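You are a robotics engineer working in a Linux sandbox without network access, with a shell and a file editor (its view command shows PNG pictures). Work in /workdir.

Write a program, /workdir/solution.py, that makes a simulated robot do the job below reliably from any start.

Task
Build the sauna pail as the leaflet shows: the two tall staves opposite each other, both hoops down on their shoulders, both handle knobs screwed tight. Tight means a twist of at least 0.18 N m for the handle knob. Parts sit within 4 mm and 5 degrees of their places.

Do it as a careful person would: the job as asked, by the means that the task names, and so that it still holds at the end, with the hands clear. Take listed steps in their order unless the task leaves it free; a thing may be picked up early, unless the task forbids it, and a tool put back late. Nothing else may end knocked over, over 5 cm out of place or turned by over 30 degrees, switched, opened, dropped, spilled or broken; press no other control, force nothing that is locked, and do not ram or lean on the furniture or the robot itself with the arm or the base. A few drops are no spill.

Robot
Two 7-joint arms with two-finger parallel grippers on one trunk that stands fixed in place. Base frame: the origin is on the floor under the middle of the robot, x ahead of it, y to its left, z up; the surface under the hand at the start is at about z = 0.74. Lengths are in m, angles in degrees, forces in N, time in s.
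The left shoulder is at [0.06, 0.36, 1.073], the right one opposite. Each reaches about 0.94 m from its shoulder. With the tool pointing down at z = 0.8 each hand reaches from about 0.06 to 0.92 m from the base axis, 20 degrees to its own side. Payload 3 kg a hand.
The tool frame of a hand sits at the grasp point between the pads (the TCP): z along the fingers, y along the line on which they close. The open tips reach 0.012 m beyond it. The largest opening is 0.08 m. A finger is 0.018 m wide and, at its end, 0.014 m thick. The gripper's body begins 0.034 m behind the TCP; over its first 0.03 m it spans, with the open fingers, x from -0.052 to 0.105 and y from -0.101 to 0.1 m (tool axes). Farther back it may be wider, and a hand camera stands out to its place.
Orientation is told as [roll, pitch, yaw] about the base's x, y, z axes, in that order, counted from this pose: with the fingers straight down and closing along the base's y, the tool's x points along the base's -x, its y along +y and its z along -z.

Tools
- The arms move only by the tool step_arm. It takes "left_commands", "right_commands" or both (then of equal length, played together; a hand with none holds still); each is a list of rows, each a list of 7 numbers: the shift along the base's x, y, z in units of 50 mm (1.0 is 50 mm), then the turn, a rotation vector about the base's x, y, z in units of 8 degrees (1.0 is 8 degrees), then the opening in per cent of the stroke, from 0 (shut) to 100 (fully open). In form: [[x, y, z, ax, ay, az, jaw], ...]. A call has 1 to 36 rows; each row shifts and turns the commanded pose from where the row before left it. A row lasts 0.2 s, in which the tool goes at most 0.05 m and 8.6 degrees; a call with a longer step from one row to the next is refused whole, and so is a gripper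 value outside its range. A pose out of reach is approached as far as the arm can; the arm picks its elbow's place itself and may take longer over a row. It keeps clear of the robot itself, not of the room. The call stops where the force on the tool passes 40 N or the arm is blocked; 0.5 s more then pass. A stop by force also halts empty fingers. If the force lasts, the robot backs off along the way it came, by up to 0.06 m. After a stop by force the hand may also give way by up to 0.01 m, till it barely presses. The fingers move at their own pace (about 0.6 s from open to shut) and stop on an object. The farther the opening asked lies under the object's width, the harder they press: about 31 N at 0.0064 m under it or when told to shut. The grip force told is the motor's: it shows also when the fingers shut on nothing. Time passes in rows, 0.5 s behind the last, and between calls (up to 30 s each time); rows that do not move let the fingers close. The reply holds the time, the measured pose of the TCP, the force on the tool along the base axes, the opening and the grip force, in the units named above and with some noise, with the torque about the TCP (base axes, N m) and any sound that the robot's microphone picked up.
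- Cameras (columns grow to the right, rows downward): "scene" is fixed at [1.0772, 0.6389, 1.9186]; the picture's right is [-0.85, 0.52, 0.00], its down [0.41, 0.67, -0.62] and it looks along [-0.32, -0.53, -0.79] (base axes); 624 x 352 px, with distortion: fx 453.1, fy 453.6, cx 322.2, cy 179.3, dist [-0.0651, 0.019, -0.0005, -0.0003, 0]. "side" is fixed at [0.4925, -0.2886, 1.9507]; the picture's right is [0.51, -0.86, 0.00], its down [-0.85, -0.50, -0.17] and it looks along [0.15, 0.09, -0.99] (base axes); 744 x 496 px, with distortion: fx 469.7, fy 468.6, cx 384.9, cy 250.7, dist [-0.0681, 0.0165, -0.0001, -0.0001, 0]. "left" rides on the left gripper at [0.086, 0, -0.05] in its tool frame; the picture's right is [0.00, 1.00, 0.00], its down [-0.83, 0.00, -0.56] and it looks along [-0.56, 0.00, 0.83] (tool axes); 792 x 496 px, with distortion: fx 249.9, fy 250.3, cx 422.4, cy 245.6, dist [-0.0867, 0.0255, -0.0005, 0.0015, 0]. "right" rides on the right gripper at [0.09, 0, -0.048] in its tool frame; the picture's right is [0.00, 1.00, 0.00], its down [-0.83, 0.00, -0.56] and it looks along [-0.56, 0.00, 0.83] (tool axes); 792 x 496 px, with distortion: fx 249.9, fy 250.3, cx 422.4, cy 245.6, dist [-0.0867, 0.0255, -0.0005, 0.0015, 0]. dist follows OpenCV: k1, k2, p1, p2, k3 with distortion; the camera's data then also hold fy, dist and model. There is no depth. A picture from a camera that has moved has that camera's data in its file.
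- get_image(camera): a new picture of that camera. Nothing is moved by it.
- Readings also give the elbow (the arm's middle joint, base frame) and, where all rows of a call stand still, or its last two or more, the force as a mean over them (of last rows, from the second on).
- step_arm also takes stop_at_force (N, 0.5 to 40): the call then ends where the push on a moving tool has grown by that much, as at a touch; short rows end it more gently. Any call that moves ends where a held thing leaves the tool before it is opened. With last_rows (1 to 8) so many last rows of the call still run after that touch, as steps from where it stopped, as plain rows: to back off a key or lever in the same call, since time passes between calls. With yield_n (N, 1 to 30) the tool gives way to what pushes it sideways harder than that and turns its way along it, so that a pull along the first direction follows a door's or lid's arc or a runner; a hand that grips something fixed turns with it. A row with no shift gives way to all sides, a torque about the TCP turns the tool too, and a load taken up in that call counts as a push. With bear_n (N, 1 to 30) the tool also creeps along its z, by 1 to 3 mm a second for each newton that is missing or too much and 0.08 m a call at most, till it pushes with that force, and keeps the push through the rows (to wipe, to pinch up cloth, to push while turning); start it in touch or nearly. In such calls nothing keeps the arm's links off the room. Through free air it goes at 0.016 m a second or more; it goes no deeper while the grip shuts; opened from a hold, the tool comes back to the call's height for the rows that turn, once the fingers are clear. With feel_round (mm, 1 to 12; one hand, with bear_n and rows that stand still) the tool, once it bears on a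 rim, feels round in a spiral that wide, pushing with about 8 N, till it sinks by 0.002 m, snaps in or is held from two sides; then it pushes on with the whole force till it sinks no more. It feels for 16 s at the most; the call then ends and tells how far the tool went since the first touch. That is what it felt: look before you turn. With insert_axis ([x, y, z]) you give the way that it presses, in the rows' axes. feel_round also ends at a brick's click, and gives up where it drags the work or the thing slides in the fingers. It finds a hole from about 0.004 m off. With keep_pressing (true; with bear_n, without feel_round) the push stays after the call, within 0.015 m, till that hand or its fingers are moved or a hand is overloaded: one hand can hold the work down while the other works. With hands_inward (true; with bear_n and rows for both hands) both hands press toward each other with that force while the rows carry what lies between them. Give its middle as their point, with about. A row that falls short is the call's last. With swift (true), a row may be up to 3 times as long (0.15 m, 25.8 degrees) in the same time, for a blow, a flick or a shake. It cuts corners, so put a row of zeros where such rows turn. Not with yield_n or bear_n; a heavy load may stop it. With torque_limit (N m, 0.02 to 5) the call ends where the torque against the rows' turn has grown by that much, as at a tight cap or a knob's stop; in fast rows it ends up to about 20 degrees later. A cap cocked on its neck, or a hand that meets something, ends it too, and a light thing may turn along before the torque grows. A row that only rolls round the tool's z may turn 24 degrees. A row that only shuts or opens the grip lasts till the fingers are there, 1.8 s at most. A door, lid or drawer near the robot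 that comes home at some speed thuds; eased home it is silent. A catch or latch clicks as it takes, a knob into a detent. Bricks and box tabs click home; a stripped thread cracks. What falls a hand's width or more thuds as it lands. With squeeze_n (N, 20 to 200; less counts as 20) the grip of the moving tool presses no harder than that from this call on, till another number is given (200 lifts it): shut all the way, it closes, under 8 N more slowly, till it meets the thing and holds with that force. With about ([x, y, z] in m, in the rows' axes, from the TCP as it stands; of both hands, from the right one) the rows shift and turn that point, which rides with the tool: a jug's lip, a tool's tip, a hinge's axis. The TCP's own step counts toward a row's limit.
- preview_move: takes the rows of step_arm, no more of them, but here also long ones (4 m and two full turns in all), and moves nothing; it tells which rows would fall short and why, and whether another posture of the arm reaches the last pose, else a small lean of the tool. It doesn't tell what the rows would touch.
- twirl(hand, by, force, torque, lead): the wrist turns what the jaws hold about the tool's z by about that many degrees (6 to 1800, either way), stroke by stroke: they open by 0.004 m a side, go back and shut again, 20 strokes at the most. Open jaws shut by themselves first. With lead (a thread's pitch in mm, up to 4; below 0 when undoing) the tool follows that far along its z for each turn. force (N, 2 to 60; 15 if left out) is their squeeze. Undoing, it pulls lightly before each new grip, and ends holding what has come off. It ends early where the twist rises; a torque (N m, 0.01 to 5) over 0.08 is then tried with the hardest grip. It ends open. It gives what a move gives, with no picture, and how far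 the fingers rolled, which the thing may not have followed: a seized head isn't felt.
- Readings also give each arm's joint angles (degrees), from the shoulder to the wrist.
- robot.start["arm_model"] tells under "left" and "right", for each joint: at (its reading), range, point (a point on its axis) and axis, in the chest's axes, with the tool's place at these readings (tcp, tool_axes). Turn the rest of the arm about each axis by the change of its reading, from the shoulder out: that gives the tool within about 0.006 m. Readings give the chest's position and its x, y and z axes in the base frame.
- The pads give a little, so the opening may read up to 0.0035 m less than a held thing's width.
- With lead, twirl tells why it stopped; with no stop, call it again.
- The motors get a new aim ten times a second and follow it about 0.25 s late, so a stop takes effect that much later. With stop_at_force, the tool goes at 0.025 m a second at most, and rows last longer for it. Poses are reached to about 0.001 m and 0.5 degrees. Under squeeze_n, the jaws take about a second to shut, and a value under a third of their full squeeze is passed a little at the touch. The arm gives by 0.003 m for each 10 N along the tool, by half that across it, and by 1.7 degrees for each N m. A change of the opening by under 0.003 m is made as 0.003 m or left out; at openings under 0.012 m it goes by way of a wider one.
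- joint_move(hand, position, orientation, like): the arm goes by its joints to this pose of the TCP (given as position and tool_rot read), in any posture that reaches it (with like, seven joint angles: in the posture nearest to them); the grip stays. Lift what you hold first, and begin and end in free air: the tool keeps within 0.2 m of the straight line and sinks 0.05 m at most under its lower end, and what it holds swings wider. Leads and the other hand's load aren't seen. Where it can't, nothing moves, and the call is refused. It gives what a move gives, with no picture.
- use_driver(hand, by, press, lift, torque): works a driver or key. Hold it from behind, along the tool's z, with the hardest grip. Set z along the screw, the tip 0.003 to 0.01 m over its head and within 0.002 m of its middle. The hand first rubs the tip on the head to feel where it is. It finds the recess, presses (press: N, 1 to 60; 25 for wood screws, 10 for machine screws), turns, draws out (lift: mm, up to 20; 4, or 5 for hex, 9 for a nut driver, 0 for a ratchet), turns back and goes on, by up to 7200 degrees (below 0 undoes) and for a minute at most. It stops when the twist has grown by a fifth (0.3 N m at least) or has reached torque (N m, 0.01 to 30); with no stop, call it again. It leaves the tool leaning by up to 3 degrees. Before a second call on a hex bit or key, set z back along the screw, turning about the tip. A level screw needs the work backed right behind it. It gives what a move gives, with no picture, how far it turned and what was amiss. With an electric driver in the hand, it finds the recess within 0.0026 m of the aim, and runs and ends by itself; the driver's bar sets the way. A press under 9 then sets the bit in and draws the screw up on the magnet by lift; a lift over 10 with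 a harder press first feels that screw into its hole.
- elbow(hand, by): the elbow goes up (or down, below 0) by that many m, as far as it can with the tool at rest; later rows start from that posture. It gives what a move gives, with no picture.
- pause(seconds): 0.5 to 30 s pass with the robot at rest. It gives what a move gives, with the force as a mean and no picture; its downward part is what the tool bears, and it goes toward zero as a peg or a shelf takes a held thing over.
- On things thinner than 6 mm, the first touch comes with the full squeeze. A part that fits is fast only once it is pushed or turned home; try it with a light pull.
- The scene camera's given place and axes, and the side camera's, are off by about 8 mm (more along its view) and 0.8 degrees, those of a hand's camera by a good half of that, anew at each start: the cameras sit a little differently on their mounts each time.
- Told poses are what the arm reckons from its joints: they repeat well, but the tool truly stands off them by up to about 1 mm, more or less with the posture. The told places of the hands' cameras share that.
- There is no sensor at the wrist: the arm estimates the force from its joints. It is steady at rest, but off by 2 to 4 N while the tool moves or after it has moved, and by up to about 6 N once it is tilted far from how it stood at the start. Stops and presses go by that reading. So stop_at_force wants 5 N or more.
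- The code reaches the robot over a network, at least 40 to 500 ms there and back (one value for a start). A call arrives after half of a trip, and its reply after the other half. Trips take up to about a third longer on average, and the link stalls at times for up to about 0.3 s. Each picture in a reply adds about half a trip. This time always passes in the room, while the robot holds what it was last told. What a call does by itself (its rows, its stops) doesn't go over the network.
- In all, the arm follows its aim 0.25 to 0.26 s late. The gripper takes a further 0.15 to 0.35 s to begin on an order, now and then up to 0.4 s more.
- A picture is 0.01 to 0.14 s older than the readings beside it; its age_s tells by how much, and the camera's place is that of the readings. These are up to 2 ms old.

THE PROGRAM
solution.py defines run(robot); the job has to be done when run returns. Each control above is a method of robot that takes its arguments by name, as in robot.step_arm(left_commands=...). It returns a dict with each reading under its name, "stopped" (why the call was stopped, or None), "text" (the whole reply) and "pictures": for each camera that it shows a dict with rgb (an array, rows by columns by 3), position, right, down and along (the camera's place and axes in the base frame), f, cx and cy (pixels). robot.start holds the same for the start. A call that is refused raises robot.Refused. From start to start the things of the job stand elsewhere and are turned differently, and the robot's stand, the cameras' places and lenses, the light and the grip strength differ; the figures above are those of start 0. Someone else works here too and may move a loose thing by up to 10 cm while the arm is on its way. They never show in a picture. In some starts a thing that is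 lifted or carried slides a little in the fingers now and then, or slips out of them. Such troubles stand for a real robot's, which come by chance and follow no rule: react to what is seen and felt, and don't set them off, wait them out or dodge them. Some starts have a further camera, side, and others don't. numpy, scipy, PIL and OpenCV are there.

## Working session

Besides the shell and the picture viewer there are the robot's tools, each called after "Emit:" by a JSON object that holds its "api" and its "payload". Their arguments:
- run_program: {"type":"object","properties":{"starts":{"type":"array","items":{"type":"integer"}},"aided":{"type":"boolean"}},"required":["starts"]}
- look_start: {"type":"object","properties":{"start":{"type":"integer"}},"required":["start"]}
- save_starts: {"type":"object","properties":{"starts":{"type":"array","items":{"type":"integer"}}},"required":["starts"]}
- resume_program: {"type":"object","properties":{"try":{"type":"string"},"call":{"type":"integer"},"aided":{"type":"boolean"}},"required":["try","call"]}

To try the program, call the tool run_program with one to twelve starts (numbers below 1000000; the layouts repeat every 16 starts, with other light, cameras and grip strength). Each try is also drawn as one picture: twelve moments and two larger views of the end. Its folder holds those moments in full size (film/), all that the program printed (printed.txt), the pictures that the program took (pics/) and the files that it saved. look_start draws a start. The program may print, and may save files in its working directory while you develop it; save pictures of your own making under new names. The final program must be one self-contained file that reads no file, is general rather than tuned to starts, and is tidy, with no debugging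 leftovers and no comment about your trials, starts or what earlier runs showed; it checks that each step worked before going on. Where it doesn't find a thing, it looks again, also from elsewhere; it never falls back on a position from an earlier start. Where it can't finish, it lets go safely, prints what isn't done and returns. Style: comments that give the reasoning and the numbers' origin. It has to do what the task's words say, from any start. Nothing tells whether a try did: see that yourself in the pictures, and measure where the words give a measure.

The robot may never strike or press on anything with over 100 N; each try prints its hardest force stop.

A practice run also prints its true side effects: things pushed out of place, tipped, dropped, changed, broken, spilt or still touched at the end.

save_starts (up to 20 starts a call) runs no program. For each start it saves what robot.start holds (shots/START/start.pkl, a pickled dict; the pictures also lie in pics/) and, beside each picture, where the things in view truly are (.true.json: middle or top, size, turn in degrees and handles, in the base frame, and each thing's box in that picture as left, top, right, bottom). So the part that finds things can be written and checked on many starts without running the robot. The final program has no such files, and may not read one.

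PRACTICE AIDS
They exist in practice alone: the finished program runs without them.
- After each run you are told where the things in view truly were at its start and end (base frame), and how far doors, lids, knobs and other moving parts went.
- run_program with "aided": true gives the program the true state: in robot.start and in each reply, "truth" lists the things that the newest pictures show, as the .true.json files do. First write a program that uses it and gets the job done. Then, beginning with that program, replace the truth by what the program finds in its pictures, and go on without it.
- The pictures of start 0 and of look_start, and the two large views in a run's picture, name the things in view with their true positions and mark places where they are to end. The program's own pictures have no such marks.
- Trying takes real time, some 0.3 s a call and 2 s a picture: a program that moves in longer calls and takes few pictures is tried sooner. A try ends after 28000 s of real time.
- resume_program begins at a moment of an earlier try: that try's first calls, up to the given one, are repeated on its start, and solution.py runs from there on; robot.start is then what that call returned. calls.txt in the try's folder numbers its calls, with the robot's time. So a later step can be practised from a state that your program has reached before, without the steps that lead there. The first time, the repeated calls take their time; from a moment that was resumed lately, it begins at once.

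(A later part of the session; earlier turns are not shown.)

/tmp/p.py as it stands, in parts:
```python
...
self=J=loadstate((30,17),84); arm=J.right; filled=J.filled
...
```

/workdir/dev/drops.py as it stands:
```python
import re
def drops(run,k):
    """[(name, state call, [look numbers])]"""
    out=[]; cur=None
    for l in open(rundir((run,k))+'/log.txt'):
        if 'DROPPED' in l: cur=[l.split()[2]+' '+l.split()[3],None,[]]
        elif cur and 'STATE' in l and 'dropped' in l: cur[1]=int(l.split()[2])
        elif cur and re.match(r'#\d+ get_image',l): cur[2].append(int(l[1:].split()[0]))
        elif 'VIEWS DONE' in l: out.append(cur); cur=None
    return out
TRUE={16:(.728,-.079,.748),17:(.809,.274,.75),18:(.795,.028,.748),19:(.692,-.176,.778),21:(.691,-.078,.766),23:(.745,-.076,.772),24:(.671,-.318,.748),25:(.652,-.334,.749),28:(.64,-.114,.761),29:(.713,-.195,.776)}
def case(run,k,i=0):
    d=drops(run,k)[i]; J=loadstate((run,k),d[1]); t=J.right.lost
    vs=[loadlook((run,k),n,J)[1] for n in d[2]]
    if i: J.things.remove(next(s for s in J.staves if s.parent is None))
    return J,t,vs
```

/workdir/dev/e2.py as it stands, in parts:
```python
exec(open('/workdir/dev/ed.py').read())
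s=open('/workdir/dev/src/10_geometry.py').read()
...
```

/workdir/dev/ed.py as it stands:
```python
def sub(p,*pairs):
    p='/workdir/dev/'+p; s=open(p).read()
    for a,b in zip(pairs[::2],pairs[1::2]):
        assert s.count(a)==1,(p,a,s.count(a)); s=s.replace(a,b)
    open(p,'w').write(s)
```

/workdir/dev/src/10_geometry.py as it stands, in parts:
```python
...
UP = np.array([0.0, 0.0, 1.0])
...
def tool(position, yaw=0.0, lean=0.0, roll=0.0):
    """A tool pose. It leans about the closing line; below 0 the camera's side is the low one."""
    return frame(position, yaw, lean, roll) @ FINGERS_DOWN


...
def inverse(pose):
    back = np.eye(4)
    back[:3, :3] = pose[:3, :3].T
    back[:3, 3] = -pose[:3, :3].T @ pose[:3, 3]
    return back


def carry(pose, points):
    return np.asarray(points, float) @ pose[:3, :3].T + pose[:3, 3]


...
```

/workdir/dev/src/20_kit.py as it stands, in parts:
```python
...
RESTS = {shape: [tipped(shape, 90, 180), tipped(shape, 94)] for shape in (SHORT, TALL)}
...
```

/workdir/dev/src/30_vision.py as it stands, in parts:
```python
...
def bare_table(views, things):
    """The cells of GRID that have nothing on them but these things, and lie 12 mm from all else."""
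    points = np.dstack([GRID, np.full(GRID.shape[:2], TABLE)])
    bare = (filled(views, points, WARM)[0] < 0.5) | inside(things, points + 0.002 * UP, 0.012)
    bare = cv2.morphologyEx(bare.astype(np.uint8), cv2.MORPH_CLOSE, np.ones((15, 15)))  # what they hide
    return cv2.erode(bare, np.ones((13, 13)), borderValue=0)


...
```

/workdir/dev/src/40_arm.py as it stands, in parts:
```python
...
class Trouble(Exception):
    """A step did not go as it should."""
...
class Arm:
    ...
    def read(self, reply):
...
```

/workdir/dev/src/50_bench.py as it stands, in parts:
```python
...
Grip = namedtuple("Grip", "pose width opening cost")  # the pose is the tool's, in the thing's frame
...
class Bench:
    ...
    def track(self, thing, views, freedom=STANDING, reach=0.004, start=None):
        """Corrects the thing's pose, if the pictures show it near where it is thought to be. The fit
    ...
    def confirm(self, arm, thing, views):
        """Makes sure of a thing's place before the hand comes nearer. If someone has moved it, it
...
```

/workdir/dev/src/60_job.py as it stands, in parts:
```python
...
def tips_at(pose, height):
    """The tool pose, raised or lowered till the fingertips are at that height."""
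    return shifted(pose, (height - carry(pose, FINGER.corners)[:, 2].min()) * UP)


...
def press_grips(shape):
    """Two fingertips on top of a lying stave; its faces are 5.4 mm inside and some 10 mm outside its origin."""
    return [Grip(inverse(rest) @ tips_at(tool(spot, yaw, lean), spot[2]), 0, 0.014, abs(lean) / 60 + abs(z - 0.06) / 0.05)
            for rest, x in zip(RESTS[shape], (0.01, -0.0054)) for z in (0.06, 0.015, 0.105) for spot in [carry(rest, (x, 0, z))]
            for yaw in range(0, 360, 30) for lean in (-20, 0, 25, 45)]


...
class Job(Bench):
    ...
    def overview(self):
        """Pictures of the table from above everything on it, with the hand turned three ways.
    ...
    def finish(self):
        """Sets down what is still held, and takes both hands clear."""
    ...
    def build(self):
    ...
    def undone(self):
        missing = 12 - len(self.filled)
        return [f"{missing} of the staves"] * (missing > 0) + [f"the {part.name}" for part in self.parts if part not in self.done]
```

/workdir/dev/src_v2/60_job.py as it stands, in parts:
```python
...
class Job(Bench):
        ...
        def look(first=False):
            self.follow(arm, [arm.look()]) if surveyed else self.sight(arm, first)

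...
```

```bash
cd /workdir; sed -n 330,650p dev/src/60_job.py; cat dev/src/90_run.py
```

```text
            spot = self.pail.position - np.clip(np.linalg.norm(away) - 0.75, 0, 0.06) * unit(away) + (BOTTOM_HEIGHT + FINGERTIP) * UP
            presses = [Grip(inverse(self.pail.pose) @ tool(spot, bearing(away) + turn), 0, 0.06, abs(turn) / 180) for turn in range(-180, 180, 30)]
            if not (self.draw(self.pail, shifted(self.pail.pose, shift), self.ways_now(self.pail, presses)) and self.choose_handle()):
                raise Trouble("the pail's bottom is out of reach")

    def draw(self, thing, goal, ways):
        """Slides a flat thing along under two fingertips, if one of the ways will do all along."""
        room, steps = self.room([thing]), sliding(thing.pose, goal)
        way = next((way for way in ways if all(self.effort(way.arm, step, way.grip, room) < np.inf for step in steps[::-1])), None)
        if way is None:
            return False
        arm, shift = self.use(way.arm), (goal - thing.pose)[:3, 3] * (1, 1, 0)
        arm.opening = way.grip.opening
        self.travel(arm, shifted(thing.pose @ way.grip.pose, 0.025 * UP))
        self.confirm(arm, thing, [arm.look()])
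        # The arm gives 3 mm for 10 N, which is more than the bottom weighs; 2 mm are for errors.
        # It has to creep up to the touch, or its own mass strikes with 40 N.
        pose = shifted(thing.pose @ way.grip.pose, -0.005 * UP)
        arm.feel(arm.path([(shifted(pose, 0.009 * UP), FINE), (pose, 0.0012), (shifted(pose, shift), FINE)]))
        thing.pose = shifted(thing.pose, (arm.position - pose[:3, 3]) * (1, 1, 0))  # as far as it got
        arm.go((shifted(arm.pose, 0.1 * UP), NEAR), rest=1)
        views = [arm.look()]
        if not self.track(thing, views, reach=0.008):
            self.confirm(arm, thing, views)
        return True

    def draw_out(self, stave, ways, room):
        """Draws a stave that is hemmed in to the nearest place where one of the ways will do among the
        room's things. Its ends may overhang the table's edge."""
        now, presses = self.room([stave]), self.ways_now(stave, press_grips(stave.shape))
        flat = min(lying_poses(stave), key=lambda pose: apart(pose, stave.pose)[1])
        for far, angle in itertools.product(np.arange(0.02, 0.25, 0.02), range(0, 360, 15)):
            pose, goal = (shifted(start, far * heading(angle)) for start in (flat, stave.pose))
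            if (self.over_table(carry(pose, np.outer((0.03, 0.1), UP))) and room.gaps([(stave.shape, pose)]).min() > SNUG
                    and now.gaps((stave.shape, step) for step in sliding(stave.pose, goal)).min() > -SNUG
                    and self.cheapest(ways, pose, room) and self.draw(stave, goal, presses)):
                break

    def make_room(self, part, shift=np.zeros(3)):
        """Gives the way to take the part and seat it when its turn has come and the pail is shifted
        by so much, or None."""
        self.pail.pose = shifted(self.pail.pose, shift)
        ways, then = list(self.ways(part)), self.room_for(part)
        self.pail.pose = shifted(self.pail.pose, -shift)
        if part in self.staves:
            return self.lay_ready(part, ways, then, RESTS[part.shape])
        if part.fallen:
            self.lay_ready(part, [Way(0, self.right, grip, None) for grip in STANDING_UP], self.room([part]), ON_LOBES)
        return self.lay_ready(part, ways, then, UPRIGHT, alone=shift.any())

    def lay_ready(self, part, ways, room, rests, alone=False):
        """Gives the best of the ways to take the part among the room's things, or None. If there is
        none as it lies, or it touches one of them and is to be `alone`, it is laid down elsewhere first."""
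        def way_from(pose):
            in_the_way = alone and room.gaps([(part.shape, pose)]).min() < SNUG
            return None if in_the_way else self.cheapest(ways, pose, room)

        if ways and way_from(part.pose) is None:
            now, spares = self.room([part]), self.ways_now(part, SPARE_GRIPS[part.shape])
            turns = range(-180, 180, 30) if part.fallen else [0] if part.shape in (KNOB, LINER) else range(-90, 90, 15)
            for pose in self.free_places(part, turns, rests) if spares else []:
                # With a margin, as it won't lie exactly there.
                if all(way_from(shifted(pose, 0.008 * heading(angle))) for angle in (0, 120, 240)):
                    spare = self.cheapest(spares, pose, now)
                    if spare:
                        self.pick(self.use(spare.arm), part, spare.grip, Place(pose))
                        self.put_down(spare.arm, Place(pose))
                        break
        return way_from(part.pose)

    # -------------------------------------------------------------- the leaflet's steps

    def next_stave(self):
        for stave in self.staves:
            if stave.fallen:
                self.rescue(stave)
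        if not self.filled:
            self.prepare()
        # The places change a little with each look; a plan that has held so far still holds then.
        self.plan = self.plan_staves() or [move for move in self.plan if move[0].parent is self.rack]
        if not self.plan:
            raise Trouble("the staves are out of reach")
        stave, grip, slot = self.plan[0]
        arm, seat = self.use(self.right), Place(SLOTS[slot], self.pail)
        self.pick(arm, stave, grip, seat, STAVE_LIFT)
        # The staves are wedges: 6 mm further out there are 3 mm more between the neighbours.
        self.lower(arm, seat, [(0.006, 0, 0.06 if stave.shape is TALL else STAVE_LIFT), (0.006, 0, TENON + 0.006)])

    def fetch(self, part):
        way = self.make_room(part)
        if way is None:
            raise Trouble(f"the {part.name} is out of reach")
        self.pick(self.use(way.arm), part, way.grip, way.seat)
        return way.arm, way.seat

    def seated(self, part):
        return any(part.rests_on(seat) for seat in self.seats(part))

    def insert(self, part):
        arm, seat = self.fetch(part)
        stops = [(0, 0, level - LEVELS[part.shape][-1]) for level in LEVELS[part.shape][:-1]]
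        if part is self.bar:
            height = stops.pop(0)[2]
            one, two = self.survey(arm, seat, [(0, side, height) for side in (0.048, -0.048)], (0, 6))
            seat = Place(frame((*(one + two)[:2] / 2, seat.local[2, 3]), yaw_of(seat.local) + bearing(one - two)), self.pail)
        self.lower(arm, seat, stops, surveyed=part is self.bar)
        if part in self.staves:  # it is wider than the fingers open for the next grip
            arm.go((backed(arm.pose, stops[0][2]), NEAR))

    def set_part(self, part):
        """A hoop, the liner or the bar."""
        if not self.seated(part):
            self.insert(part)
        # The hand's camera has not seen a hoop go down the last part of the way.
        if part in (self.wide, self.narrow):
            self.sits(part, part.place, self.side_views(self.use(self.right)))
            if not self.seated(part):
                raise Trouble(f"the {part.name} is not down on its shoulder")
        self.done.append(part)

    def side_views(self, arm):
        """The pail from the robot's side, along the handle and across it."""
        yaws = sorted((yaw_of(self.pail.pose) + turn for turn in range(0, 360, 90)), key=lambda yaw: abs(wrap(yaw - 40)))
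        return self.views_of(arm, self.pail.position, [(yaw, -25) for yaw in yaws[:2]], 0.2, back=0.19)

    def survey(self, arm, seat, offsets, slots):
        """Gives the studs' tips in the pail's frame. The tall staves have some play, and the held
        thing hides their studs: so it is moved to either side, and each stave's lean is measured."""
        views = []
        for offset in offsets:
            self.travel(arm, self.holding(arm, seat, offset))
            views.append(self.watch(arm, seat))
        self.confirm(arm, self.pail, views)
        for slot in slots:
            self.track(self.filled[slot], views, LEANING, start=self.pail.pose @ SLOTS[slot])
        return [carry(self.filled[slot].local, STUD_HEIGHT * UP) for slot in slots]

    def start_knob(self, knob, slot):
        """Sets the knob on its stud, and keeps the fingers shut on it."""
        arm, seat = self.fetch(knob)
        turn = tool_angles(arm.grip.pose)[0]  # taken off, so that the camera is over the pail's middle
        seat = Place(seat.local @ frame(yaw=-turn), self.pail)
        tip, = self.survey(arm, seat, [carry(frame(yaw=turn), (-0.015, side, 0.02)) for side in (0.035, -0.035)], [slot])
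        seat = Place(placed(seat.local, tip), self.pail)
        self.travel(arm, self.holding(arm, seat, (0, 0, 0.008)))
        # The stud enters the thread by 3 mm, which shows against a first touch beside the hole.
        heights = []
        for x, y in [0.006 * heading(turn + 90)[:2], *KNOB_AIMS]:
            self.watch(arm, seat)
            arm.go((self.holding(arm, seat, (x, y, 0.004)), FINE), rest=1)
            arm.touch(*(self.holding(arm, seat, (x, y, z)) for z in (0.003, -0.006)))
            arm.step(arm.still(4), bear_n=6)
            heights.append((knob.position - seat.position)[2])
            say('knob touch', delta(seat.pose, knob.pose))
            if heights[-1] < heights[0] - 0.0015:
                knob.place, arm.held = Place(inverse(self.pail.pose) @ knob.pose, self.pail), None
                return
            arm.go((shifted(arm.pose, 0.008 * UP), FINE), rest=1)
        raise Trouble(f"the {knob.name} won't go on its stud")

    def grip_knob(self, knob):
        """Comes down round a knob on its stud, with the last joint near the middle of its range."""
        arm = self.right
        yaw = tool_angles(arm.pose)[0] + arm.sense * (arm.joints[6] - arm.last_joint.mean()) + 45
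        pose = tool(knob.position + 0.0155 * UP, yaw_of(knob.pose) + 60 * round((yaw - yaw_of(knob.pose)) / 60))
        arm.opening = 0.044
        self.travel(arm, shifted(pose, 0.015 * UP))
        arm.go((pose, FINE))

    def find_knob(self, knob, seat):
        """Lets go of a knob and sees how far down its stud it is."""
        arm = self.right
        arm.set_opening(0.044)
        arm.go((shifted(arm.pose, 0.015 * UP), FINE), rest=1)
        views, found = [arm.look()], []
        knob.place = Place(seat.pose)  # has no say while the pail, which may have turned along, is fitted
        self.track(self.pail, views, reach=0.008)
        for rise, yaw in itertools.product((0, 0.003, 0.006), (0, 20, 40)):
            knob.place = Place(seat.local @ frame(rise * UP, yaw), self.pail)
            fit(knob, views, self.things, SCREWED, 0.003)
            found.append((match([knob], views, self.things)[0] - 10 * rise, knob.local))
        share, knob.local = max(found, key=lambda result: result[0])
        say('knob seen', round(share, 2), delta(seat.pose, knob.pose))
        if share < 0.5:
            arm.held = knob
            arm.lose()

    def set_knob(self, knob):
        arm, slot = self.right, 6 * self.knobs.index(knob)
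        if knob.parent is self.pail:
            self.grip_knob(knob)
        else:
            self.start_knob(knob, slot)
        seat = Place(self.filled[slot].local @ frame((NECK_HEIGHT + BAR_HEIGHT) * UP), self.pail)
        # Six turns of an M6 thread, in calls of about a minute; never on till the fingertips are on the bar.
        for _ in range(6):
            reply = arm.read(self.robot.twirl(hand=arm.name, by=1800, force=15, torque=0.12, lead=1.0))
            if reply["stopped"] or (arm.position - seat.position)[2] < FINGERTIP:
                break
        self.find_knob(knob, seat)
        if knob.excess(seat) > 0.003:
            raise Trouble(f"the {knob.name} is not down on the bar")
        twist = self.tighten(knob)
        self.find_knob(knob, seat)
        if twist < ASKED + 1.5 * TWIST_ERROR:
            raise Trouble(f"the {knob.name} is not tight")
        self.done.append(knob)

    def tighten(self, knob):
        """Strokes of 6 degrees, each with a new grip, till one of them takes the twist asked for
        with a safe margin. Gives the highest twist that the knob has taken."""
        arm, best = self.right, 0.0
        self.grip_knob(knob)
        for _ in range(12):
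            arm.set_opening(0.0)
            # By its own weight the pail would turn along from 0.2 N m on; aiming 3 mm lower adds 10 N.
            arm.step([[0, 0, -0.003 / 0.05, 0, 0, 0, 0]] + [[0, 0, 0, 0, 0, -3 / 8, 0]] * 2 + arm.still(1))
            # The reading's error changes by 0.1 N m as the arm moves, but not as the fingers let go.
            loaded = arm.twist
            arm.set_opening(0.044)
            best = max(best, loaded - arm.twist)
            say('stroke', round(loaded - arm.twist, 2))
            arm.step([[0, 0, 0.003 / 0.05, 0, 0, 0, 100 * arm.opening / STROKE]])
            if best >= ASKED + 3.5 * TWIST_ERROR:
                break
        return best

    def inspect(self):
        """A last look at the whole pail. Gives the parts that it shows out of their places."""
        views = self.side_views(self.use(self.right))
        return [part for part in self.parts[:4] if self.sits(part, part.place, views) and not self.seated(part)]

    # -------------------------------------------------------------- when something goes wrong

    def put_back(self, arm):
        if arm.source.parent is None:
            self.put_down(arm, arm.source)
        else:
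            self.lower(arm, arm.source, [(0, 0, STAVE_LIFT), (0, 0, TENON + 0.006)])

    def rescue(self, stave):
        """A fallen stave is stood up again by a hand that lies nearly level, and that needs room in the
        rack. So a short one waits, clear of the pail, for as long as the work can go on without it."""
        def free(room, alone):
            ways = [Way(0, arm, grip, None) for arm in (self.right, self.left) for grip in STAVE_GRIPS[stave.shape] + SPARE_GRIPS[stave.shape]]
            if not self.lay_ready(stave, ways, room, RESTS[stave.shape], alone):
                self.draw_out(stave, ways, room)

        self.plan = []
        if stave.shape is SHORT and len(self.filled) < 11:
            free(Room(self.sites() + self.room(self.staves).things), alone=True)
        if stave.shape is TALL or not self.plan_staves():
            free(self.room([stave]), alone=False)
            self.insert(stave)

    def locate(self, arm):
        """Finds what has slipped out: where it came from or where it was to go, or else on the table."""
        thing, below = arm.lost, arm.lost.place
        arm.set_opening(arm.grip.opening)
        for place in (arm.source, arm.target):
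            if place.parent is not None and thing.shape is not KNOB and np.linalg.norm((place.position - below.position)[:2]) < 0.05:
                thing.place = place
                top = place.position + thing.shape.high[2] * UP
                views = self.side_views(arm) if thing in (self.wide, self.narrow) else self.views_of(arm, top, [(0, 0), (90, 0)], 0.08)
                if self.sits(thing, place, views):
                    break
        else:
            thing.place = below
            if not (self.seek_fallen if thing.shape in RESTS else self.seek)(arm, thing):
                raise Trouble(f"the {thing.name} is not to be found")
        arm.lost = None

    def attempt(self, step, *arguments):
        """Each try at a step begins with empty hands, and with every thing's place known."""
        for tries_left in reversed(range(TRIES)):
            try:
                for arm in (self.left, self.right):
                    if arm.held is not None:
                        self.put_back(arm)
                    if arm.lost is not None:
                        self.locate(arm)
                return step(*arguments)
            except (Trouble, self.robot.Refused) as trouble:
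                if not tries_left:
                    raise Trouble(str(trouble)) from trouble

    def finish(self):
        """Sets down what is still held, and takes both hands clear."""
        for arm in (self.left, self.right):
            with suppress(Trouble, self.robot.Refused):
                if arm.held is not None:
                    self.put_back(arm)
            for place in itertools.islice(self.free_places(arm.held), 0, 40, 8) if arm.held else []:
                with suppress(Trouble, self.robot.Refused):
                    if arm.held is not None:
                        self.put_down(arm, Place(place))
            with suppress(Trouble, self.robot.Refused):
                arm.held = None
                arm.set_opening(max(arm.opening, 0.04))
                self.park(arm)

    # -------------------------------------------------------------- the order of work

    def build(self):
        if not self.right.calibrated:
            self.attempt(self.find_parts)
        while len(self.filled) < 12:
            self.attempt(self.next_stave)
        for part in self.parts:
            if part not in self.done:
                self.attempt(self.set_knob if part in self.knobs else self.set_part, part)
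        for part in self.attempt(self.inspect):
            self.done.remove(part)

    def undone(self):
        missing = 12 - len(self.filled)
        return [f"{missing} of the staves"] * (missing > 0) + [f"the {part.name}" for part in self.parts if part not in self.done]


def run(robot):
    job = Job(robot)
    try:
        job.build()
    except Trouble as trouble:
        print(f"Stopped: {trouble}.")
    finally:
        job.finish()
    undone = job.undone()
    print(f"Not done: {', '.join(undone)}." if undone else "The pail is built.")
```

```bash
cd /workdir; cat dev/build.py dev/debug.py dev/m_staves.py dev/lg.sh dev/ev.sh; ls dev
```

```text
# usage: build.py final | dev [main.py] [run_folder call]
import sys,glob,pickle,base64,re,shutil
src=''.join(open(f).read() for f in sorted(glob.glob('/workdir/dev/src/*.py')))
if sys.argv[1]!='final':
    args=sys.argv[2:]; src+=open('/workdir/dev/debug.py').read()
    if args and args[0].endswith('.py'): src+=open(args.pop(0)).read()
    res=None
    if args:
        st=pickle.load(open(f'{args[0]}/state_{int(args[1]):03d}.pkl','rb'))
        first=pickle.load(open('/workdir/shots/0/start.pkl','rb'))
        for p in first['pictures'].values(): p.pop('rgb')
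        res=base64.b64encode(pickle.dumps((st,first,int(args[1])))).decode()
    src+=f'\nRESUME = {res!r}\n'
compile(src,'solution.py','exec'); open('/workdir/solution.py','w').write(src)


# ===================== DEV ONLY =====================
import pickle, time, base64, traceback
_run = run
class Tap:
    def __init__(s, robot): s.r = robot; s.n = 0; s.clock = 0; s.start = robot.start; s.Refused = robot.Refused; s.log = open('log.txt', 'w')
    def __getattr__(s, name):
        def call(**kw):
            rep = getattr(s.r, name)(**kw); s.n += 1; s.clock = rep.get('clock', s.clock); s.last = rep
            h = kw.get('hand') or ('left' if 'left_commands' in kw else 'right')
            if name != 'get_image' and h + '_position' in rep:
                s.log.write(f"#{s.n} t={s.clock:.1f} {name} {h} rows={len(kw.get(h + '_commands', []))} { {k: v for k, v in kw.items() if 'commands' not in k and k != 'hand'} } p={rep[h + '_position']} r={rep[h + '_tool_rot']} F={rep[h + '_contact_force']} M={rep[h + '_moment']} w={rep[h + '_gripper_width']} g={rep[h + '_gripper_force']} q={np.round(rep[h + '_joint angles']).astype(int).tolist()} stop={rep['stopped']}\n")
                extra = [l for l in rep['text'].splitlines() if l.strip() and not l.split(':')[0].strip().startswith(('left_', 'right_', 'clock', 'chest'))]
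                if extra: s.log.write('    ' + ' | '.join(extra)[:600] + '\n')
            else: s.log.write(f"#{s.n} {name} {kw if name == 'get_image' else rep.get('text', '')[:300]}\n")
            s.log.flush()
            return rep
        return call
def say(*a): TAP.log.write('  > ' + ' '.join(map(str, a)) + '\n'); TAP.log.flush()
def show(t): return f"{t.name} {np.round(t.position*1e3,1)} yaw {yaw_of(t.pose):.1f} tilt {tilt_of(t.pose):.1f}"
def delta(a, b):
    d = inverse(a) @ b; return f"{np.round(d[:3,3]*1e3,1)} {np.round(Rotation.from_matrix(d[:3,:3]).as_rotvec(degrees=True),1)}"
SHAPES = {k: v for k, v in list(globals().items()) if isinstance(v, Shape)}
class Pick(pickle.Pickler):
    def persistent_id(s, o):
        if isinstance(o, Shape): return next((k for k, v in SHAPES.items() if v is o), None)
        if isinstance(o, Tap): return 'robot'
class Unpick(pickle.Unpickler):
    def persistent_load(s, k): return TAP if k == 'robot' else SHAPES[k]
def plain(job):
    ts = job.things
    def ref(v):
        if isinstance(v, Thing): return ('T', next(i for i, t in enumerate(allt) if t is v))
        if isinstance(v, Place): return ('P', (v.local, ref(v.parent)))
        if isinstance(v, Arm): return ('A', v.name)
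        if isinstance(v, Grip): return ('G', tuple(v))
        if isinstance(v, list) or type(v) is tuple: return ('L', [ref(x) for x in v])
        if isinstance(v, dict): return ('D', {k: ref(x) for k, x in v.items()})
        return ('V', v)
    allt = [job.pail, job.rack, job.wide, job.narrow, job.liner, job.bar] + job.knobs + job.staves
    T = [(t.name, next((k for k, v in SHAPES.items() if v is t.shape), None), t.local, ref(t.parent)) for t in allt]
    J = {k: ref(v) for k, v in vars(job).items() if k not in ('robot', 'left', 'right', 'views')}
    A = {a.name: {k: ref(v) for k, v in vars(a).items() if k != 'robot'} for a in (job.left, job.right)}
    return dict(T=T, J=J, A=A)
def restore(job, st):
    allt = [job.pail, job.rack, job.wide, job.narrow, job.liner, job.bar] + job.knobs + job.staves
    def de(r):
        k, v = r
        return allt[v] if k == 'T' else Place(v[0], de(v[1])) if k == 'P' else Grip(*v) if k == 'G' else getattr(job, v) if k == 'A' else [de(x) for x in v] if k == 'L' else {a: de(x) for a, x in v.items()} if k == 'D' else v
    for t, (n, s, l, p) in zip(allt, st['T']): t.name, t.shape, t.local, t.parent = n, SHAPES[s] if s else t.shape, l, de(p)
    for k, v in st['J'].items():
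        if not isinstance(getattr(type(job), k, None), property): setattr(job, k, de(v))
    for n, a in st['A'].items():
        for k, v in a.items(): setattr(getattr(job, n), k, de(v))
def checkpoint(tag):
    if TAP: pickle.dump(plain(JOB), open(f'state_{TAP.n:03d}.pkl', 'wb')); say('STATE', TAP.n, tag)
def overlay(view, group, things, scale=1.5):
    P, T, O, K = view.outline(group, things); im = cv2.resize(view.lens['rgb'], None, fx=scale, fy=scale, interpolation=cv2.INTER_CUBIC)
    if len(P):
        off, slope, c = view.edges(P, T, O, K, 0.002); u = (view.project(P) + .5) * scale - .5
        ok = (np.abs(off) < np.maximum(1.5, 0.0012 * np.linalg.norm(slope, axis=1))) & (c > 1.5 * FAINT)
        for p, g, k in zip(u, ok, K): cv2.circle(im, (int(round(p[0])), int(round(p[1]))), 1, ((0, 255, 0) if k != 2 else (0, 255, 255)) if g else ((255, 0, 0) if k != 2 else (255, 0, 255)), -1)
    return np.ascontiguousarray(im[::-1, ::-1])
def hook(cls, name, after=None, before=None):
    if not hasattr(cls, name): return
    old = getattr(cls, name)
    def new(self, *a, **k):
        c = before(self, *a, **k) if before else None
        r = old(self, *a, **k)
        if after: after(self, c, r, *a, **k)
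        return r
    setattr(cls, name, new)
def _looked(arm, c, view):
    view.n = TAP.n; lens = dict(view.lens); lens['rgb'] = cv2.imencode('.png', lens['rgb'])[1]
    pickle.dump(dict(lens=lens, arm=arm.name, state=plain(JOB), truth=TAP.last.get('truth')), open(f'look_{TAP.n:03d}.pkl', 'wb'))
def _tracked(job, c, ok, thing, views, *a, **k):
    m = match(job.group(thing), views, job.things)
    say('track', thing.name, 'ok' if ok else 'FAILED', f'{m[0]:.2f} n={m[1]:.0f}', 'moved', delta(c, thing.pose), '->', show(thing))
def _searched(job, c, ok, thing, poses, views, *a, **k):
    ts = job.things + [t for t in job.group(thing) if t not in job.things]; m = match(job.group(thing), views, ts)
    say('search', ok, f'{m[0]:.2f} n={m[1]:.0f}', show(thing), *(['mid', np.round(thing.middle * 1e3), 'xup', round(thing.pose[2, 0], 2)] if thing.fallen else []))
TAP = JOB = None
def install():
    hook(Arm, 'look', _looked)
    hook(Bench, 'track', _tracked, lambda j, t, *a, **k: t.pose)
    hook(Bench, 'choose', _searched)
    hook(Job, 'draw', lambda j, c, r, t, goal, ways: r and say('DREW', show(t)))
    hook(Bench, 'follow', lambda j, c, ok, arm, view: say('follow', arm.held.name, 'ok' if arm.in_sight else 'FAILED', '%.2f n=%.0f' % match([arm.held], [view], j.things), round(view.ledges(arm.held, j.things), 1) if arm.held.shape in (SHORT, TALL) else '', 'SLID' * (c is not arm.grasp), 'in hand', delta(arm.grip.pose @ np.eye(4), inverse(arm.held.local))), lambda j, arm, v: arm.grasp)
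    hook(Bench, 'pick', before=lambda j, arm, t, g, *a, **k: say('PICK', arm.name, show(t), np.round(tool_angles(g.pose)), np.round(g.pose[:3, 3], 3)))
    hook(Bench, 'travel', lambda j, c, r, arm, goal, *a, **k: say('arrived', delta(goal, arm.pose), 'posture', (lambda p: p and (round(p.last_joint), round(p.swivel), round(p.stretch, 3), np.round(p.elbow, 2)))(arm.posture(goal)), 'elbow', np.round(arm.elbow, 2)))
    hook(Job, 'calibrate', lambda j, c, r, arm, *a, **k: say('mount', arm.name, delta(np.eye(4), arm.mount), show(j.pail)))
    for n in MARKS: hook(Job, n, before=lambda j, *a, n=n, **k: checkpoint(n + ' ' + ' '.join(x.name if isinstance(x, Thing) else str(np.round(tool_angles(x.pose))) if isinstance(x, Grip) else str(x) if isinstance(x, int) else '' for x in a)))
    build = Job.build
    def logged(self):
        try: build(self)
        except Trouble as e:
            say('GAVE UP', e, ' < '.join(f'{f.name}:{f.lineno}' for f in traceback.extract_tb((e.__cause__ or e).__traceback__)[::-1] if f.name != 'new')); raise
    Job.build = logged
    old = Trouble.__init__
    def init(self, *a): old(self, *a); say('TROUBLE', *a); print(TAP.n, *a)
    Trouble.__init__ = init
MARKS = ['rescue', 'insert', 'draw_out', 'next_stave', 'set_part', 'set_knob', 'inspect', 'locate', 'put_back', 'finish', 'tighten']
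def run(robot):
    global TAP
    TAP = Tap(robot); install(); old = Job.__init__
    def init(self, robot):
        global JOB
        JOB = self
        if RESUME:
            now = robot.start; st, first, n = pickle.loads(base64.b64decode(RESUME)); robot.start = first; TAP.n = n
            old(self, robot); restore(self, st)
        else: old(self, robot)
    Job.__init__ = init
    try: (MAIN if 'MAIN' in globals() else _run)(TAP)
    except Exception as e:
        where = ' < '.join(f'{f.name}:{f.lineno}' for f in traceback.extract_tb(e.__traceback__)[::-1] if f.name not in ('new', 'run'))
        say('EXC', repr(e), where); print('EXC', repr(e)[:200], where[:200])
    checkpoint('end'); print('calls', TAP.n, 'clock', TAP.clock, 'cpu', round(time.process_time()))

def MAIN(robot):
    job = Job(robot)
    if job.top is None: job.top = bare_table(job.overview(), job.things)
    try:
        while len(job.filled) < 12: job.attempt(job.next_stave)
    except Trouble as e: print('GAVE UP', e)
    job.finish()
#!/bin/bash
# lg.sh [run] : compact log
d=/workdir/runs/$1; [ -d "$d" ] || d=$(ls -d /workdir/runs/${1:-}* | tail -1)
sed -e "s/\(left\|right\) joints allow a turn about the tool's z of: \[[-0-9., ]*\]\( | \)\?//g; s/stops so far: [0-9]*, the hardest at [0-9]* N\( | \)\?//" $d/log.txt | grep -v -e '^ *$' -e get_image -e '^ *stopped in row' | sed -e 's/np.float64//g; s/step_arm //; s/ stop=None//; s/ M=\[[^]]*\]//; s/ {} / /; s/array//g; s/  */ /g; s/stopped in row/row/; s/ (\(left\|right\) hand)//; s/the force on the tool changed by.*/TOUCH/; s/; the commanded pose.*//; s/{.stop_at_force.: 8}/touch/; s/ q=\[[^]]*\]//; s/\[ /[/g; s/ \]/]/g'
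#!/bin/bash
# ev.sh run : key events only
/workdir/dev/lg.sh $1 | grep -e 'STATE' -e TROUBLE -e 'search' -e FAILED -e DREW -e 'stop=' -e GAVE -e EXC -e SLID -e heard -e "PICK.*tilt [1-9][0-9]" | grep -v -e 'TOUCH' -e 'STATE.*next_stave' | cut -c1-${2:-170}
base.py
build.py
cal0.py
cal1.py
cal2.py
corrL0.npy
corrR0.npy
corrR0b.npy
crop.py
debug.py
drops.py
e1.py
e2.py
ed.py
ev.sh
fallen.pkl
geo.py
kin.py
lg.sh
lib.py
m1.py
m2.py
m3.py
m4.py
m5.py
m6.py
m7.py
m8.py
m_draw.py
m_drop.py
m_feel.py
m_slide.py
m_staves.py
mock.py
old_job.txt
ov.py
pfit.py
reg.py
shapefit.py
shapefit2.py
show.py
src
src_v1
src_v2
src_v3
src_v4
src_v5
src_v6
t1.py
t10.py
t11.py
t12.py
t13.py
t14.py
t15.py
t16.py
t17.py
t18.py
t19.py
t2.py
t20.py
t21.py
t22.py
t23.py
t24.py
t25.py
t3.py
t4.py
t5.py
t6.py
t7.py
t8.py
t9.py
```

```bash
cd /workdir/dev; cat > /tmp/e.py <<'EOF'
exec(open('/workdir/dev/ed.py').read())
sub('src/60_job.py',
'''    """Two fingertips on top of a lying stave; its faces are 5.4 mm inside and some 10 mm outside its origin."""
    return [Grip(inverse(rest) @ tips_at(tool(spot, yaw, lean), spot[2]), 0, 0.014, abs(lean) / 60 + abs(z - 0.06) / 0.05)
            for rest, x in zip(RESTS[shape], (0.01, -0.0054)) for z in (0.06, 0.015, 0.105) for spot in [carry(rest, (x, 0, z))]
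            for yaw in range(0, 360, 30) for lean in (-20, 0, 25, 45)]
''',
'''    """Two fingertips on top of a lying stave: on one of the three steps of its round face, or on its flat one."""
    faces = [{0.06: 0.0102, 0.015: 0.0145, 0.105: 0.0062}, dict.fromkeys((0.06, 0.015, 0.105), -0.0054)]
    return [Grip(inverse(rest) @ tips_at(tool(spot, yaw, lean), spot[2]), 0, 0.014, abs(lean) / 60 + abs(z - 0.06) / 0.05)
            for rest, face in zip(RESTS[shape], faces) for z, x in face.items() for spot in [carry(rest, (x, 0, z))]
            for yaw in range(0, 360, 30) for lean in (-20, 0, 25, 45)]
''',
'''        views = [arm.look()]
        if not self.track(thing, views, reach=0.008):
            self.confirm(arm, thing, views)
        return True
''',
'''        if not self.track(thing, [arm.look()], reach=0.008):
            arm.lost, arm.grip, arm.source, arm.target = thing, way.grip, thing.place, thing.place
            raise Trouble(f"the {thing.name} has not come along")
        return True
''')
EOF
python /tmp/e.py
cat > m_all.py <<'EOF'

def MAIN(robot):
    job = Job(robot)
    if job.top is None: job.top = bare_table(job.overview(), job.things)
    try: job.build()
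    except Trouble as e: print('GAVE UP', e)
    job.finish(); print('undone', job.undone())
EOF
cd /workdir; dev/ev.sh 036_start42 | tail -12; echo; dev/ev.sh 036_start44 | tail -22; ls runs/036_start42/state* | tail -8;  ls runs/036_start44/state* | tail -12
```

```text
 > search False 0.00 n=126 first knob [719.9 -363. 740.] yaw 16.6 tilt 0.0
 > track first knob FAILED 0.00 n=126 moved [0. 0. 0.] [0. 0. 0.] -> first knob [719.9 -363. 740.] yaw 16.6 tilt 0.0
 > search False 0.00 n=126 first knob [719.9 -363. 740.] yaw 16.6 tilt 0.0
 > track first knob FAILED 0.00 n=126 moved [0. 0. 0.] [0. 0. 0.] -> first knob [719.9 -363. 740.] yaw 16.6 tilt 0.0
 > search False 0.00 n=126 first knob [719.9 -363. 740.] yaw 16.6 tilt 0.0
 > track first knob FAILED 0.00 n=136 moved [0. 0. 0.] [0. 0. 0.] -> first knob [719.9 -363. 740.] yaw 16.6 tilt 0.0
 > search False 0.00 n=136 first knob [719.9 -363. 740.] yaw 16.6 tilt 0.0
 > TROUBLE the first knob is not to be found
 > TROUBLE the first knob is not to be found
 > GAVE UP the first knob is not to be found locate:1719 < attempt:1730
 > STATE 380 finish 
 > STATE 383 end

 > search True 0.89 n=130 liner [623.6 -549.8 739.8] yaw 0.3 tilt 0.1
 > TROUBLE the liner is not where it was
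 > STATE 291 set_part liner
 > STATE 308 set_part handle bar
 > follow handle bar ok 0.96 n=63 SLID in hand [-0.3 1. -4.8] [-0.1 -0.2 -0.]
 > STATE 339 set_knob first knob
#369 t=1126.8 twirl right rows=0 {'by': 1800, 'force': 15, 'torque': 0.12, 'lead': 1.0} p=[0.7842, -0.2642, 0.9941] r=[-0.1, 0.1, 44.7] F=[2.0, 0.0, 0.7] w=0.0458 g=0.2 s
 > STATE 372 tighten first knob
 > STATE 393 set_knob second knob
 > TROUBLE the second knob is out of reach
 > STATE 393 set_knob second knob
 > TROUBLE the second knob is out of reach
 > STATE 393 set_knob second knob
 > TROUBLE the second knob is out of reach
 > STATE 393 set_knob second knob
 > TROUBLE the second knob is out of reach
 > STATE 393 set_knob second knob
 > TROUBLE the second knob is out of reach
 > TROUBLE the second knob is out of reach
 > GAVE UP the second knob is out of reach fetch:1561 < start_knob:1604 < set_knob:1657 < attempt:1731
 > STATE 393 finish 
 > STATE 396 end
runs/036_start42/state_300.pkl
runs/036_start42/state_320.pkl
runs/036_start42/state_327.pkl
runs/036_start42/state_340.pkl
runs/036_start42/state_353.pkl
runs/036_start42/state_366.pkl
runs/036_start42/state_380.pkl
runs/036_start42/state_383.pkl
runs/036_start44/state_217.pkl
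runs/036_start44/state_220.pkl
runs/036_start44/state_238.pkl
runs/036_start44/state_244.pkl
runs/036_start44/state_264.pkl
runs/036_start44/state_287.pkl
runs/036_start44/state_291.pkl
runs/036_start44/state_308.pkl
runs/036_start44/state_339.pkl
runs/036_start44/state_372.pkl
runs/036_start44/state_393.pkl
runs/036_start44/state_396.pkl
```

```bash
cd /workdir; cat dev/mock.py; cat dev/t24.py; cat dev/lib.py
```

```text
# offline dry run of the motion logic: ideal robot, no pictures.  mock.py [q] [v] layout[:seed] ...
import sys
exec(open('/workdir/dev/lib.py').read())
VERB='v' in sys.argv
def say(*a): pass
class Mock(Fake):
    class Refused(Exception): pass
    def __init__(s,k): super().__init__(k); s.t=0; s.n=0; s.pics=0; s.maxsw=0; s.grip=0
    def reply(s,stopped=None):
        r={'stopped':stopped,'text':'','clock':s.t}
        for a in (s.job.left,s.job.right):
            y,p,ro=tool_angles(a.pose); po=a.posture(a.pose,a.joints[6]); q=list(a.joints)
            if po: q[6]=po.last_joint
            r.update({a.name+'_position':a.position.copy(),a.name+'_tool_rot':[ro,p,y],a.name+'_gripper_width':a.width,a.name+'_contact_force':[0,0,0],a.name+'_moment':[0,0,0.3*(a.opening==0)],a.name+'_joint angles':q,a.name+'_elbow':po.elbow if po else a.elbow})
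        return r
    def step_arm(s,left_commands=None,right_commands=None,**k):
        a=s.job.left if left_commands else s.job.right; rows=left_commands or right_commands; s.t+=0.8+0.2*len(rows); s.n+=1
        P=a.pose.copy(); bad=0
        for r in rows:
            assert np.linalg.norm(r[:3])<=1 and np.linalg.norm(r[3:6])*8<=8.6,r
            P[:3,3]+=np.array(r[:3])*.05; P[:3,:3]=Rotation.from_rotvec(np.array(r[3:6])*8,degrees=True).as_matrix()@P[:3,:3]
            po=a.posture(P,a.joints[6])
            if po is None: bad+=1
            else: s.maxsw=max(s.maxsw,po.swivel); a.joints=[0]*6+[po.last_joint]
        if bad: print('   !! unreachable rows',bad,np.round(P[:3,3],3),np.round(tool_angles(P)))
        a.pose=P; a.width=rows[-1][6]*0.0008 or s.grip
        if a.held is not None and a.held.shape is KNOB and 'stop_at_force' in k and a.position[2]>0.9:
            d=min(np.linalg.norm((a.held.position-s.job.filled[j].position)[:2]) for j in (0,6))
            a.pose=shifted(a.pose,(s.job.pail.position[2]+BOTTOM_HEIGHT+STUD_HEIGHT-0.003*(d<0.003)-a.held.position[2])*UP)
        return s.reply()
    def elbow(s,**k): return s.reply()
    def pause(s,**k): return s.reply()
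    def twirl(s,**k): s.job.right.pose=shifted(s.job.right.pose,-0.006*UP); s.t+=180; return s.reply('twist')
def look(a): a.robot.pics+=1
Arm.look=look; Bench.track=lambda *a,**k:True
def follow(self,arm,view): arm.in_sight=True
Bench.follow=follow
def sits(self,t,seat,views):
    if len(views)<2: print('   !! side views',len(views))
    return True
Bench.sits=sits
def fk(self,knob,seat):
    a=self.right; a.set_opening(0.044); a.go((shifted(a.pose,0.015*UP),FINE)); knob.local=seat.local
Job.find_knob=fk
def cal(self,arm,thing,angles,views=()):
    n=len(self.views_of(arm,thing.position,angles,0.13))
    if n<3: print('   !! calibration views',n)
    arm.calibrated=True; return True
Job.calibrate=cal
_pick=Bench.pick
def pick(self,arm,thing,grip,target,*a):
    self.robot.grip=grip.width
    if target.parent is None: self.notes.append(f'move {thing.name}({arm.name[0]},{np.linalg.norm(target.position-thing.position)*100:.0f}cm,{wrap(yaw_of(target.pose)-yaw_of(thing.pose)):.0f},lean{tool_angles(grip.pose)[1]:.0f}{"" if self.filled else ",early"})')
    elif arm is self.left: self.notes.append('L:'+thing.name)
    return _pick(self,arm,thing,grip,target,*a)
Bench.pick=pick
_draw=Job.draw
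def draw(self,t,goal,ways):
    shift=(goal-t.pose)[:2,3]; r=_draw(self,t,goal,ways)
    if r:
        self.notes.append(f'draw {t.name} {np.round(shift*100)}')
        if t.fallen: t.pose=min(lying_poses(t),key=lambda p:apart(p,t.pose)[1])
    return r
Job.draw=draw
_init=Trouble.__init__
def tinit(s,*a): _init(s,*a); VERB and print('   trouble',*a)
Trouble.__init__=tinit
def first_state(k):
    for run in (30,31,32,29,10,9,8):
        fs=sorted(glob.glob(f'/workdir/runs/{run:03d}_start*/state_*.pkl'))
        for f in fs:
            n=int(f.split('start')[1].split('/')[0])
            if n%16==k: return dict(pickle.load(open(f,'rb')),run=(run,n),n=int(f[-7:-4]))
def mockjob(k,seed=0):
    M=Mock(0); J=Job(M); M.job=J; st=first_state(k)
    if st is None: return None,None
    allt=[J.pail,J.rack,J.wide,J.narrow,J.liner,J.bar]+J.knobs+J.staves
    for t,(n,s,l,p) in zip(allt,st['T']):
        t.shape=SHAPES[s]; t.local=l if t in J.staves else on_table(l)
        if t in J.staves: t.name=n
    J.things=allt; S=loadstate(st['run'],st['n']); J.top=bare_table([loadlook(st['run'],n,S)[1] for n in looks(st['run'])[:4]],S.things); J.notes=[]
    if seed:
        rng=np.random.default_rng(seed*16+k); t=([J.pail]*2+J.parts)[seed%8]
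        while True:
            pose=frame(t.position+rng.uniform(0.04,0.1)*heading(rng.uniform(0,360)),yaw_of(t.pose)+rng.uniform(-20,20)); c=carry(pose,t.shape.corners)[:,:2]
            if J.room([t]).gaps([(t.shape,pose)]).min()>0.01 and (c>TABLE_TOP[0]-0.02).all(): break
        J.notes.append(f'[{t.name} {np.round((pose-t.pose)[:2,3]*100)}]'); t.pose=pose
    for a in (J.left,J.right): a.go((shifted(a.pose,(1.12-a.position[2])*UP),FREE))
    J.park(J.left); J.right.calibrated=True
    return J,M
if sys.argv[0].endswith('mock.py'):
  quick='q' in sys.argv
  for arg in [a for a in sys.argv[1:] if a not in 'qv']:
    J,M=mockjob(*map(int,arg.split(':'))); t=time.time()
    if J is None: continue
    try:
        if quick:
            J.attempt(J.next_stave)
            for s,g,j in J.plan_staves(): s.place=Place(SLOTS[j],J.pail)
            J.travel(J.right,tool((0.6,-0.2,1.1)))
        J.build(); J.finish(); r='ok'
    except Trouble as e: r='TROUBLE '+str(e)
    print(arg,r,f'phi={yaw_of(J.pail.pose):.0f} t={M.t:.0f} cpu={time.time()-t:.0f} sw={M.maxsw:.0f}',' '.join(J.notes),flush=True)
# dry run of the rescue of fallen staves
import sys
ks=[int(a) for a in sys.argv[1:] if a!='v']
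exec(open('/workdir/dev/mock.py').read()); exec(open('/workdir/dev/drops.py').read())
P=pickle.load(open('/workdir/dev/fallen.pkl','rb'))
for k in ks or P:
    M=Mock(0); J=Job(M); M.job=J; restore(J,pickle.load(open(f'{rundir((38,k))}/state_{drops(38,k)[0][1]:03d}.pkl','rb'))); J.notes=[]
    t=J.right.lost; J.right.lost=None; t.pose=P[k]; t0=time.time()
    if abs(t.pose[2,0])>0.98 and t.position[2]<0.765: t.pose=min(lying_poses(t),key=lambda p:apart(p,t.pose)[1])
    try:
        J.rescue(t); J.notes.append(f'| {time.time()-t0:.0f}s')
        if t.shape is SHORT:
            for s,g,j in J.plan_staves() or []: s.place=Place(SLOTS[j],J.pail)
        J.notes.append(f'({len(J.filled)})')
        if len(J.filled)<12: J.next_stave()
        pass; r='ok %d'%len(J.filled)
    except Trouble as e: r='TROUBLE '+str(e)
    print(k,r,f't={M.t:.0f} cpu={time.time()-t0:.0f} sw={M.maxsw:.0f}',' '.join(J.notes),flush=True)
# dev only: load the sources and fake a robot for offline work
import glob, pickle, time, json
SRC=''.join(open(f).read() for f in sorted(glob.glob('/workdir/dev/src/*.py')))
exec(compile(SRC,'solution','exec'))
class Fake:
    def __init__(s,k): s.start=pickle.load(open(f'/workdir/shots/{k}/start.pkl','rb'))
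def oldview(arm,run,tag,width=0.08):
    p=list(pickle.load(open(f'{run}/{tag}.pkl','rb'))['pictures'].values())[0]
    arm.pose=camera_pose(p)@inverse(arm.camera); arm.width=width
    return View(p,arm)
def overlay(view,group,things,scale=2,crop=True):
    P,T,O,K=view.outline(group,things); im=cv2.resize(view.lens['rgb'],None,fx=scale,fy=scale,interpolation=cv2.INTER_CUBIC)
    if len(P):
        off,slope,c=view.edges(P,T,O,K,0.002); u=(view.project(P)+.5)*scale-.5
        ok=(np.abs(off)<np.maximum(1.5,0.0012*np.linalg.norm(slope,axis=1)))&(c>1.5*FAINT)
        for p,g,k in zip(u,ok,K): cv2.circle(im,(int(round(p[0])),int(round(p[1]))),1,((0,255,0) if k!=2 else (0,255,255)) if g else ((255,0,0) if k!=2 else (255,0,255)),-1)
    return np.ascontiguousarray(im[::-1,::-1])
def save(name,ims,ncol=2):
    H=max(i.shape[0] for i in ims); W=max(i.shape[1] for i in ims)
    ims=[np.pad(i,((0,H-i.shape[0]),(0,W-i.shape[1]),(0,0))) for i in ims]
    while len(ims)%ncol: ims.append(ims[0]*0)
    cv2.imwrite(f'/workdir/v/{name}.png',np.vstack([np.hstack(ims[i:i+ncol]) for i in range(0,len(ims),ncol)])[...,::-1])
def show(t): return f"{t.name} {np.round(t.position*1e3,1)} yaw {yaw_of(t.pose):.1f} tilt {tilt_of(t.pose):.1f}"
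_dbg=open('/workdir/dev/debug.py').read()
exec(_dbg[_dbg.index('SHAPES ='):_dbg.index('class Pick')]); exec(_dbg[_dbg.index('def plain'):_dbg.index('def checkpoint')]); exec(_dbg[_dbg.index('def delta'):_dbg.index('SHAPES =')])
def rundir(n): return glob.glob(f'/workdir/runs/{int(n):03d}_*')[0] if isinstance(n,int) else f'/workdir/runs/{n[0]:03d}_start{n[1]}'
def loadlook(run,n,job=None):
    d=pickle.load(open(f'{rundir(run)}/look_{n:03d}.pkl','rb')); d['lens']['rgb']=cv2.imdecode(d['lens']['rgb'],1)
    J=job or Job(Fake(0))
    if job is None: restore(J,d['state'])
    A=getattr(J,d['arm']); keep=A.pose,A.width; st=d['state']['A'][d['arm']]; A.pose,A.width=st['pose'][1],st['width'][1]
    v=View(d['lens'],A)
    if job is not None: A.pose,A.width=keep
    return J,v
def loadstate(run,n):
    J=Job(Fake(0)); restore(J,pickle.load(open(f'{rundir(run)}/state_{n:03d}.pkl','rb'))); return J
def looks(run): return sorted(int(f[-7:-4]) for f in glob.glob(rundir(run)+'/look_*.pkl'))
```

```bash
cd /workdir; python dev/build.py dev dev/m_all.py runs/036_start42 327; dev/ev.sh 036_start42 | grep -n -e 'STATE' -e TROUBLE | tail -14 | head -6
```

```text
30: > STATE 300 set_part handle bar
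31: > STATE 320 set_knob first knob
34: > TROUBLE the first knob is not in the fingers
35: > STATE 327 locate 
48: > TROUBLE the first knob is not to be found
49: > STATE 340 locate 
```

Emit:
{"api": "resume_program", "payload": {"try": "036_start42", "call": 327}}

```text
start 42: the program ran to its end; ended at 1395 s after 121 calls; force stops 1, the hardest at 40 N; side effects: none; picture: runs/041_start42/film.png
truly, at the start (base frame, m): pail bottom middle [0.77, -0.212, 0.754], turned -104.0 degrees; tall handle stave middle [0.665, 0.218, 0.866], turned 88.0 degrees; short stave middle [0.59, -0.045, 0.819], turned 88.0 degrees; short stave middle [0.592, 0.008, 0.819], turned 88.0 degrees; short stave middle [0.594, 0.061, 0.819], turned 88.0 degrees; short stave middle [0.595, 0.114, 0.819], turned 88.0 degrees; short stave middle [0.597, 0.167, 0.819], turned 88.0 degrees; tall handle stave middle [0.663, 0.165, 0.866], turned 88.0 degrees; short stave middle [0.599, 0.22, 0.819], turned 88.0 degrees; short stave middle [0.656, -0.047, 0.819], turned 88.0 degrees; short stave middle [0.658, 0.006, 0.819], turned 88.0 degrees; short stave middle [0.66, 0.059, 0.819], turned 88.0 degrees; short stave middle [0.661, 0.112, 0.819], turned 88.0 degrees; wide hoop middle [0.848, 0.083, 0.752], turned -97.0 degrees; narrow hoop middle [0.81, -0.45, 0.747], turned -90.0 degrees; pail liner middle [0.627, -0.596, 0.809], turned -87.0 degrees
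truly, at the end (base frame, m): pail bottom middle [0.734, -0.221, 0.754], turned -105.0 degrees; tall handle stave middle [0.653, -0.243, 0.867], turned 105.0 degrees; short stave middle [0.653, -0.199, 0.82], turned 76.0 degrees; short stave middle [0.793, -0.161, 0.82], turned -45.0 degrees; short stave middle [0.674, -0.161, 0.82], turned 45.0 degrees; short stave middle [0.712, -0.139, 0.82], turned 15.0 degrees; short stave middle [0.713, -0.302, 0.82], turned 166.0 degrees; tall handle stave middle [0.815, -0.198, 0.867], turned -74.0 degrees; short stave middle [0.675, -0.28, 0.82], turned 135.0 degrees; short stave middle [0.816, -0.242, 0.82], turned -104.0 degrees; short stave middle [0.794, -0.28, 0.82], turned -134.0 degrees; short stave middle [0.756, -0.302, 0.82], turned -165.0 degrees; short stave middle [0.756, -0.139, 0.82], turned -14.0 degrees; wide hoop middle [0.733, -0.221, 0.81], turned -75.0 degrees; narrow hoop middle [0.734, -0.221, 0.865], turned -74.0 degrees; pail liner middle [0.735, -0.221, 0.837], turned -180.0 degrees
solution.py:2037: UserWarning: Gimbal lock detected. Setting third angle to zero since it is not possible to uniquely determine all angles.
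  c = before(self, *a, **k) if before else None
378 the first knob is not where it was
394 the first knob is not where it was
412 the first knob is not where it was
429 the first knob is not where it was
445 the first knob is not where it was
445 the first knob is not where it was
GAVE UP the first knob is not where it was
undone ['the first knob', 'the second knob']
calls 448 clock 1395.1 cpu 115
```

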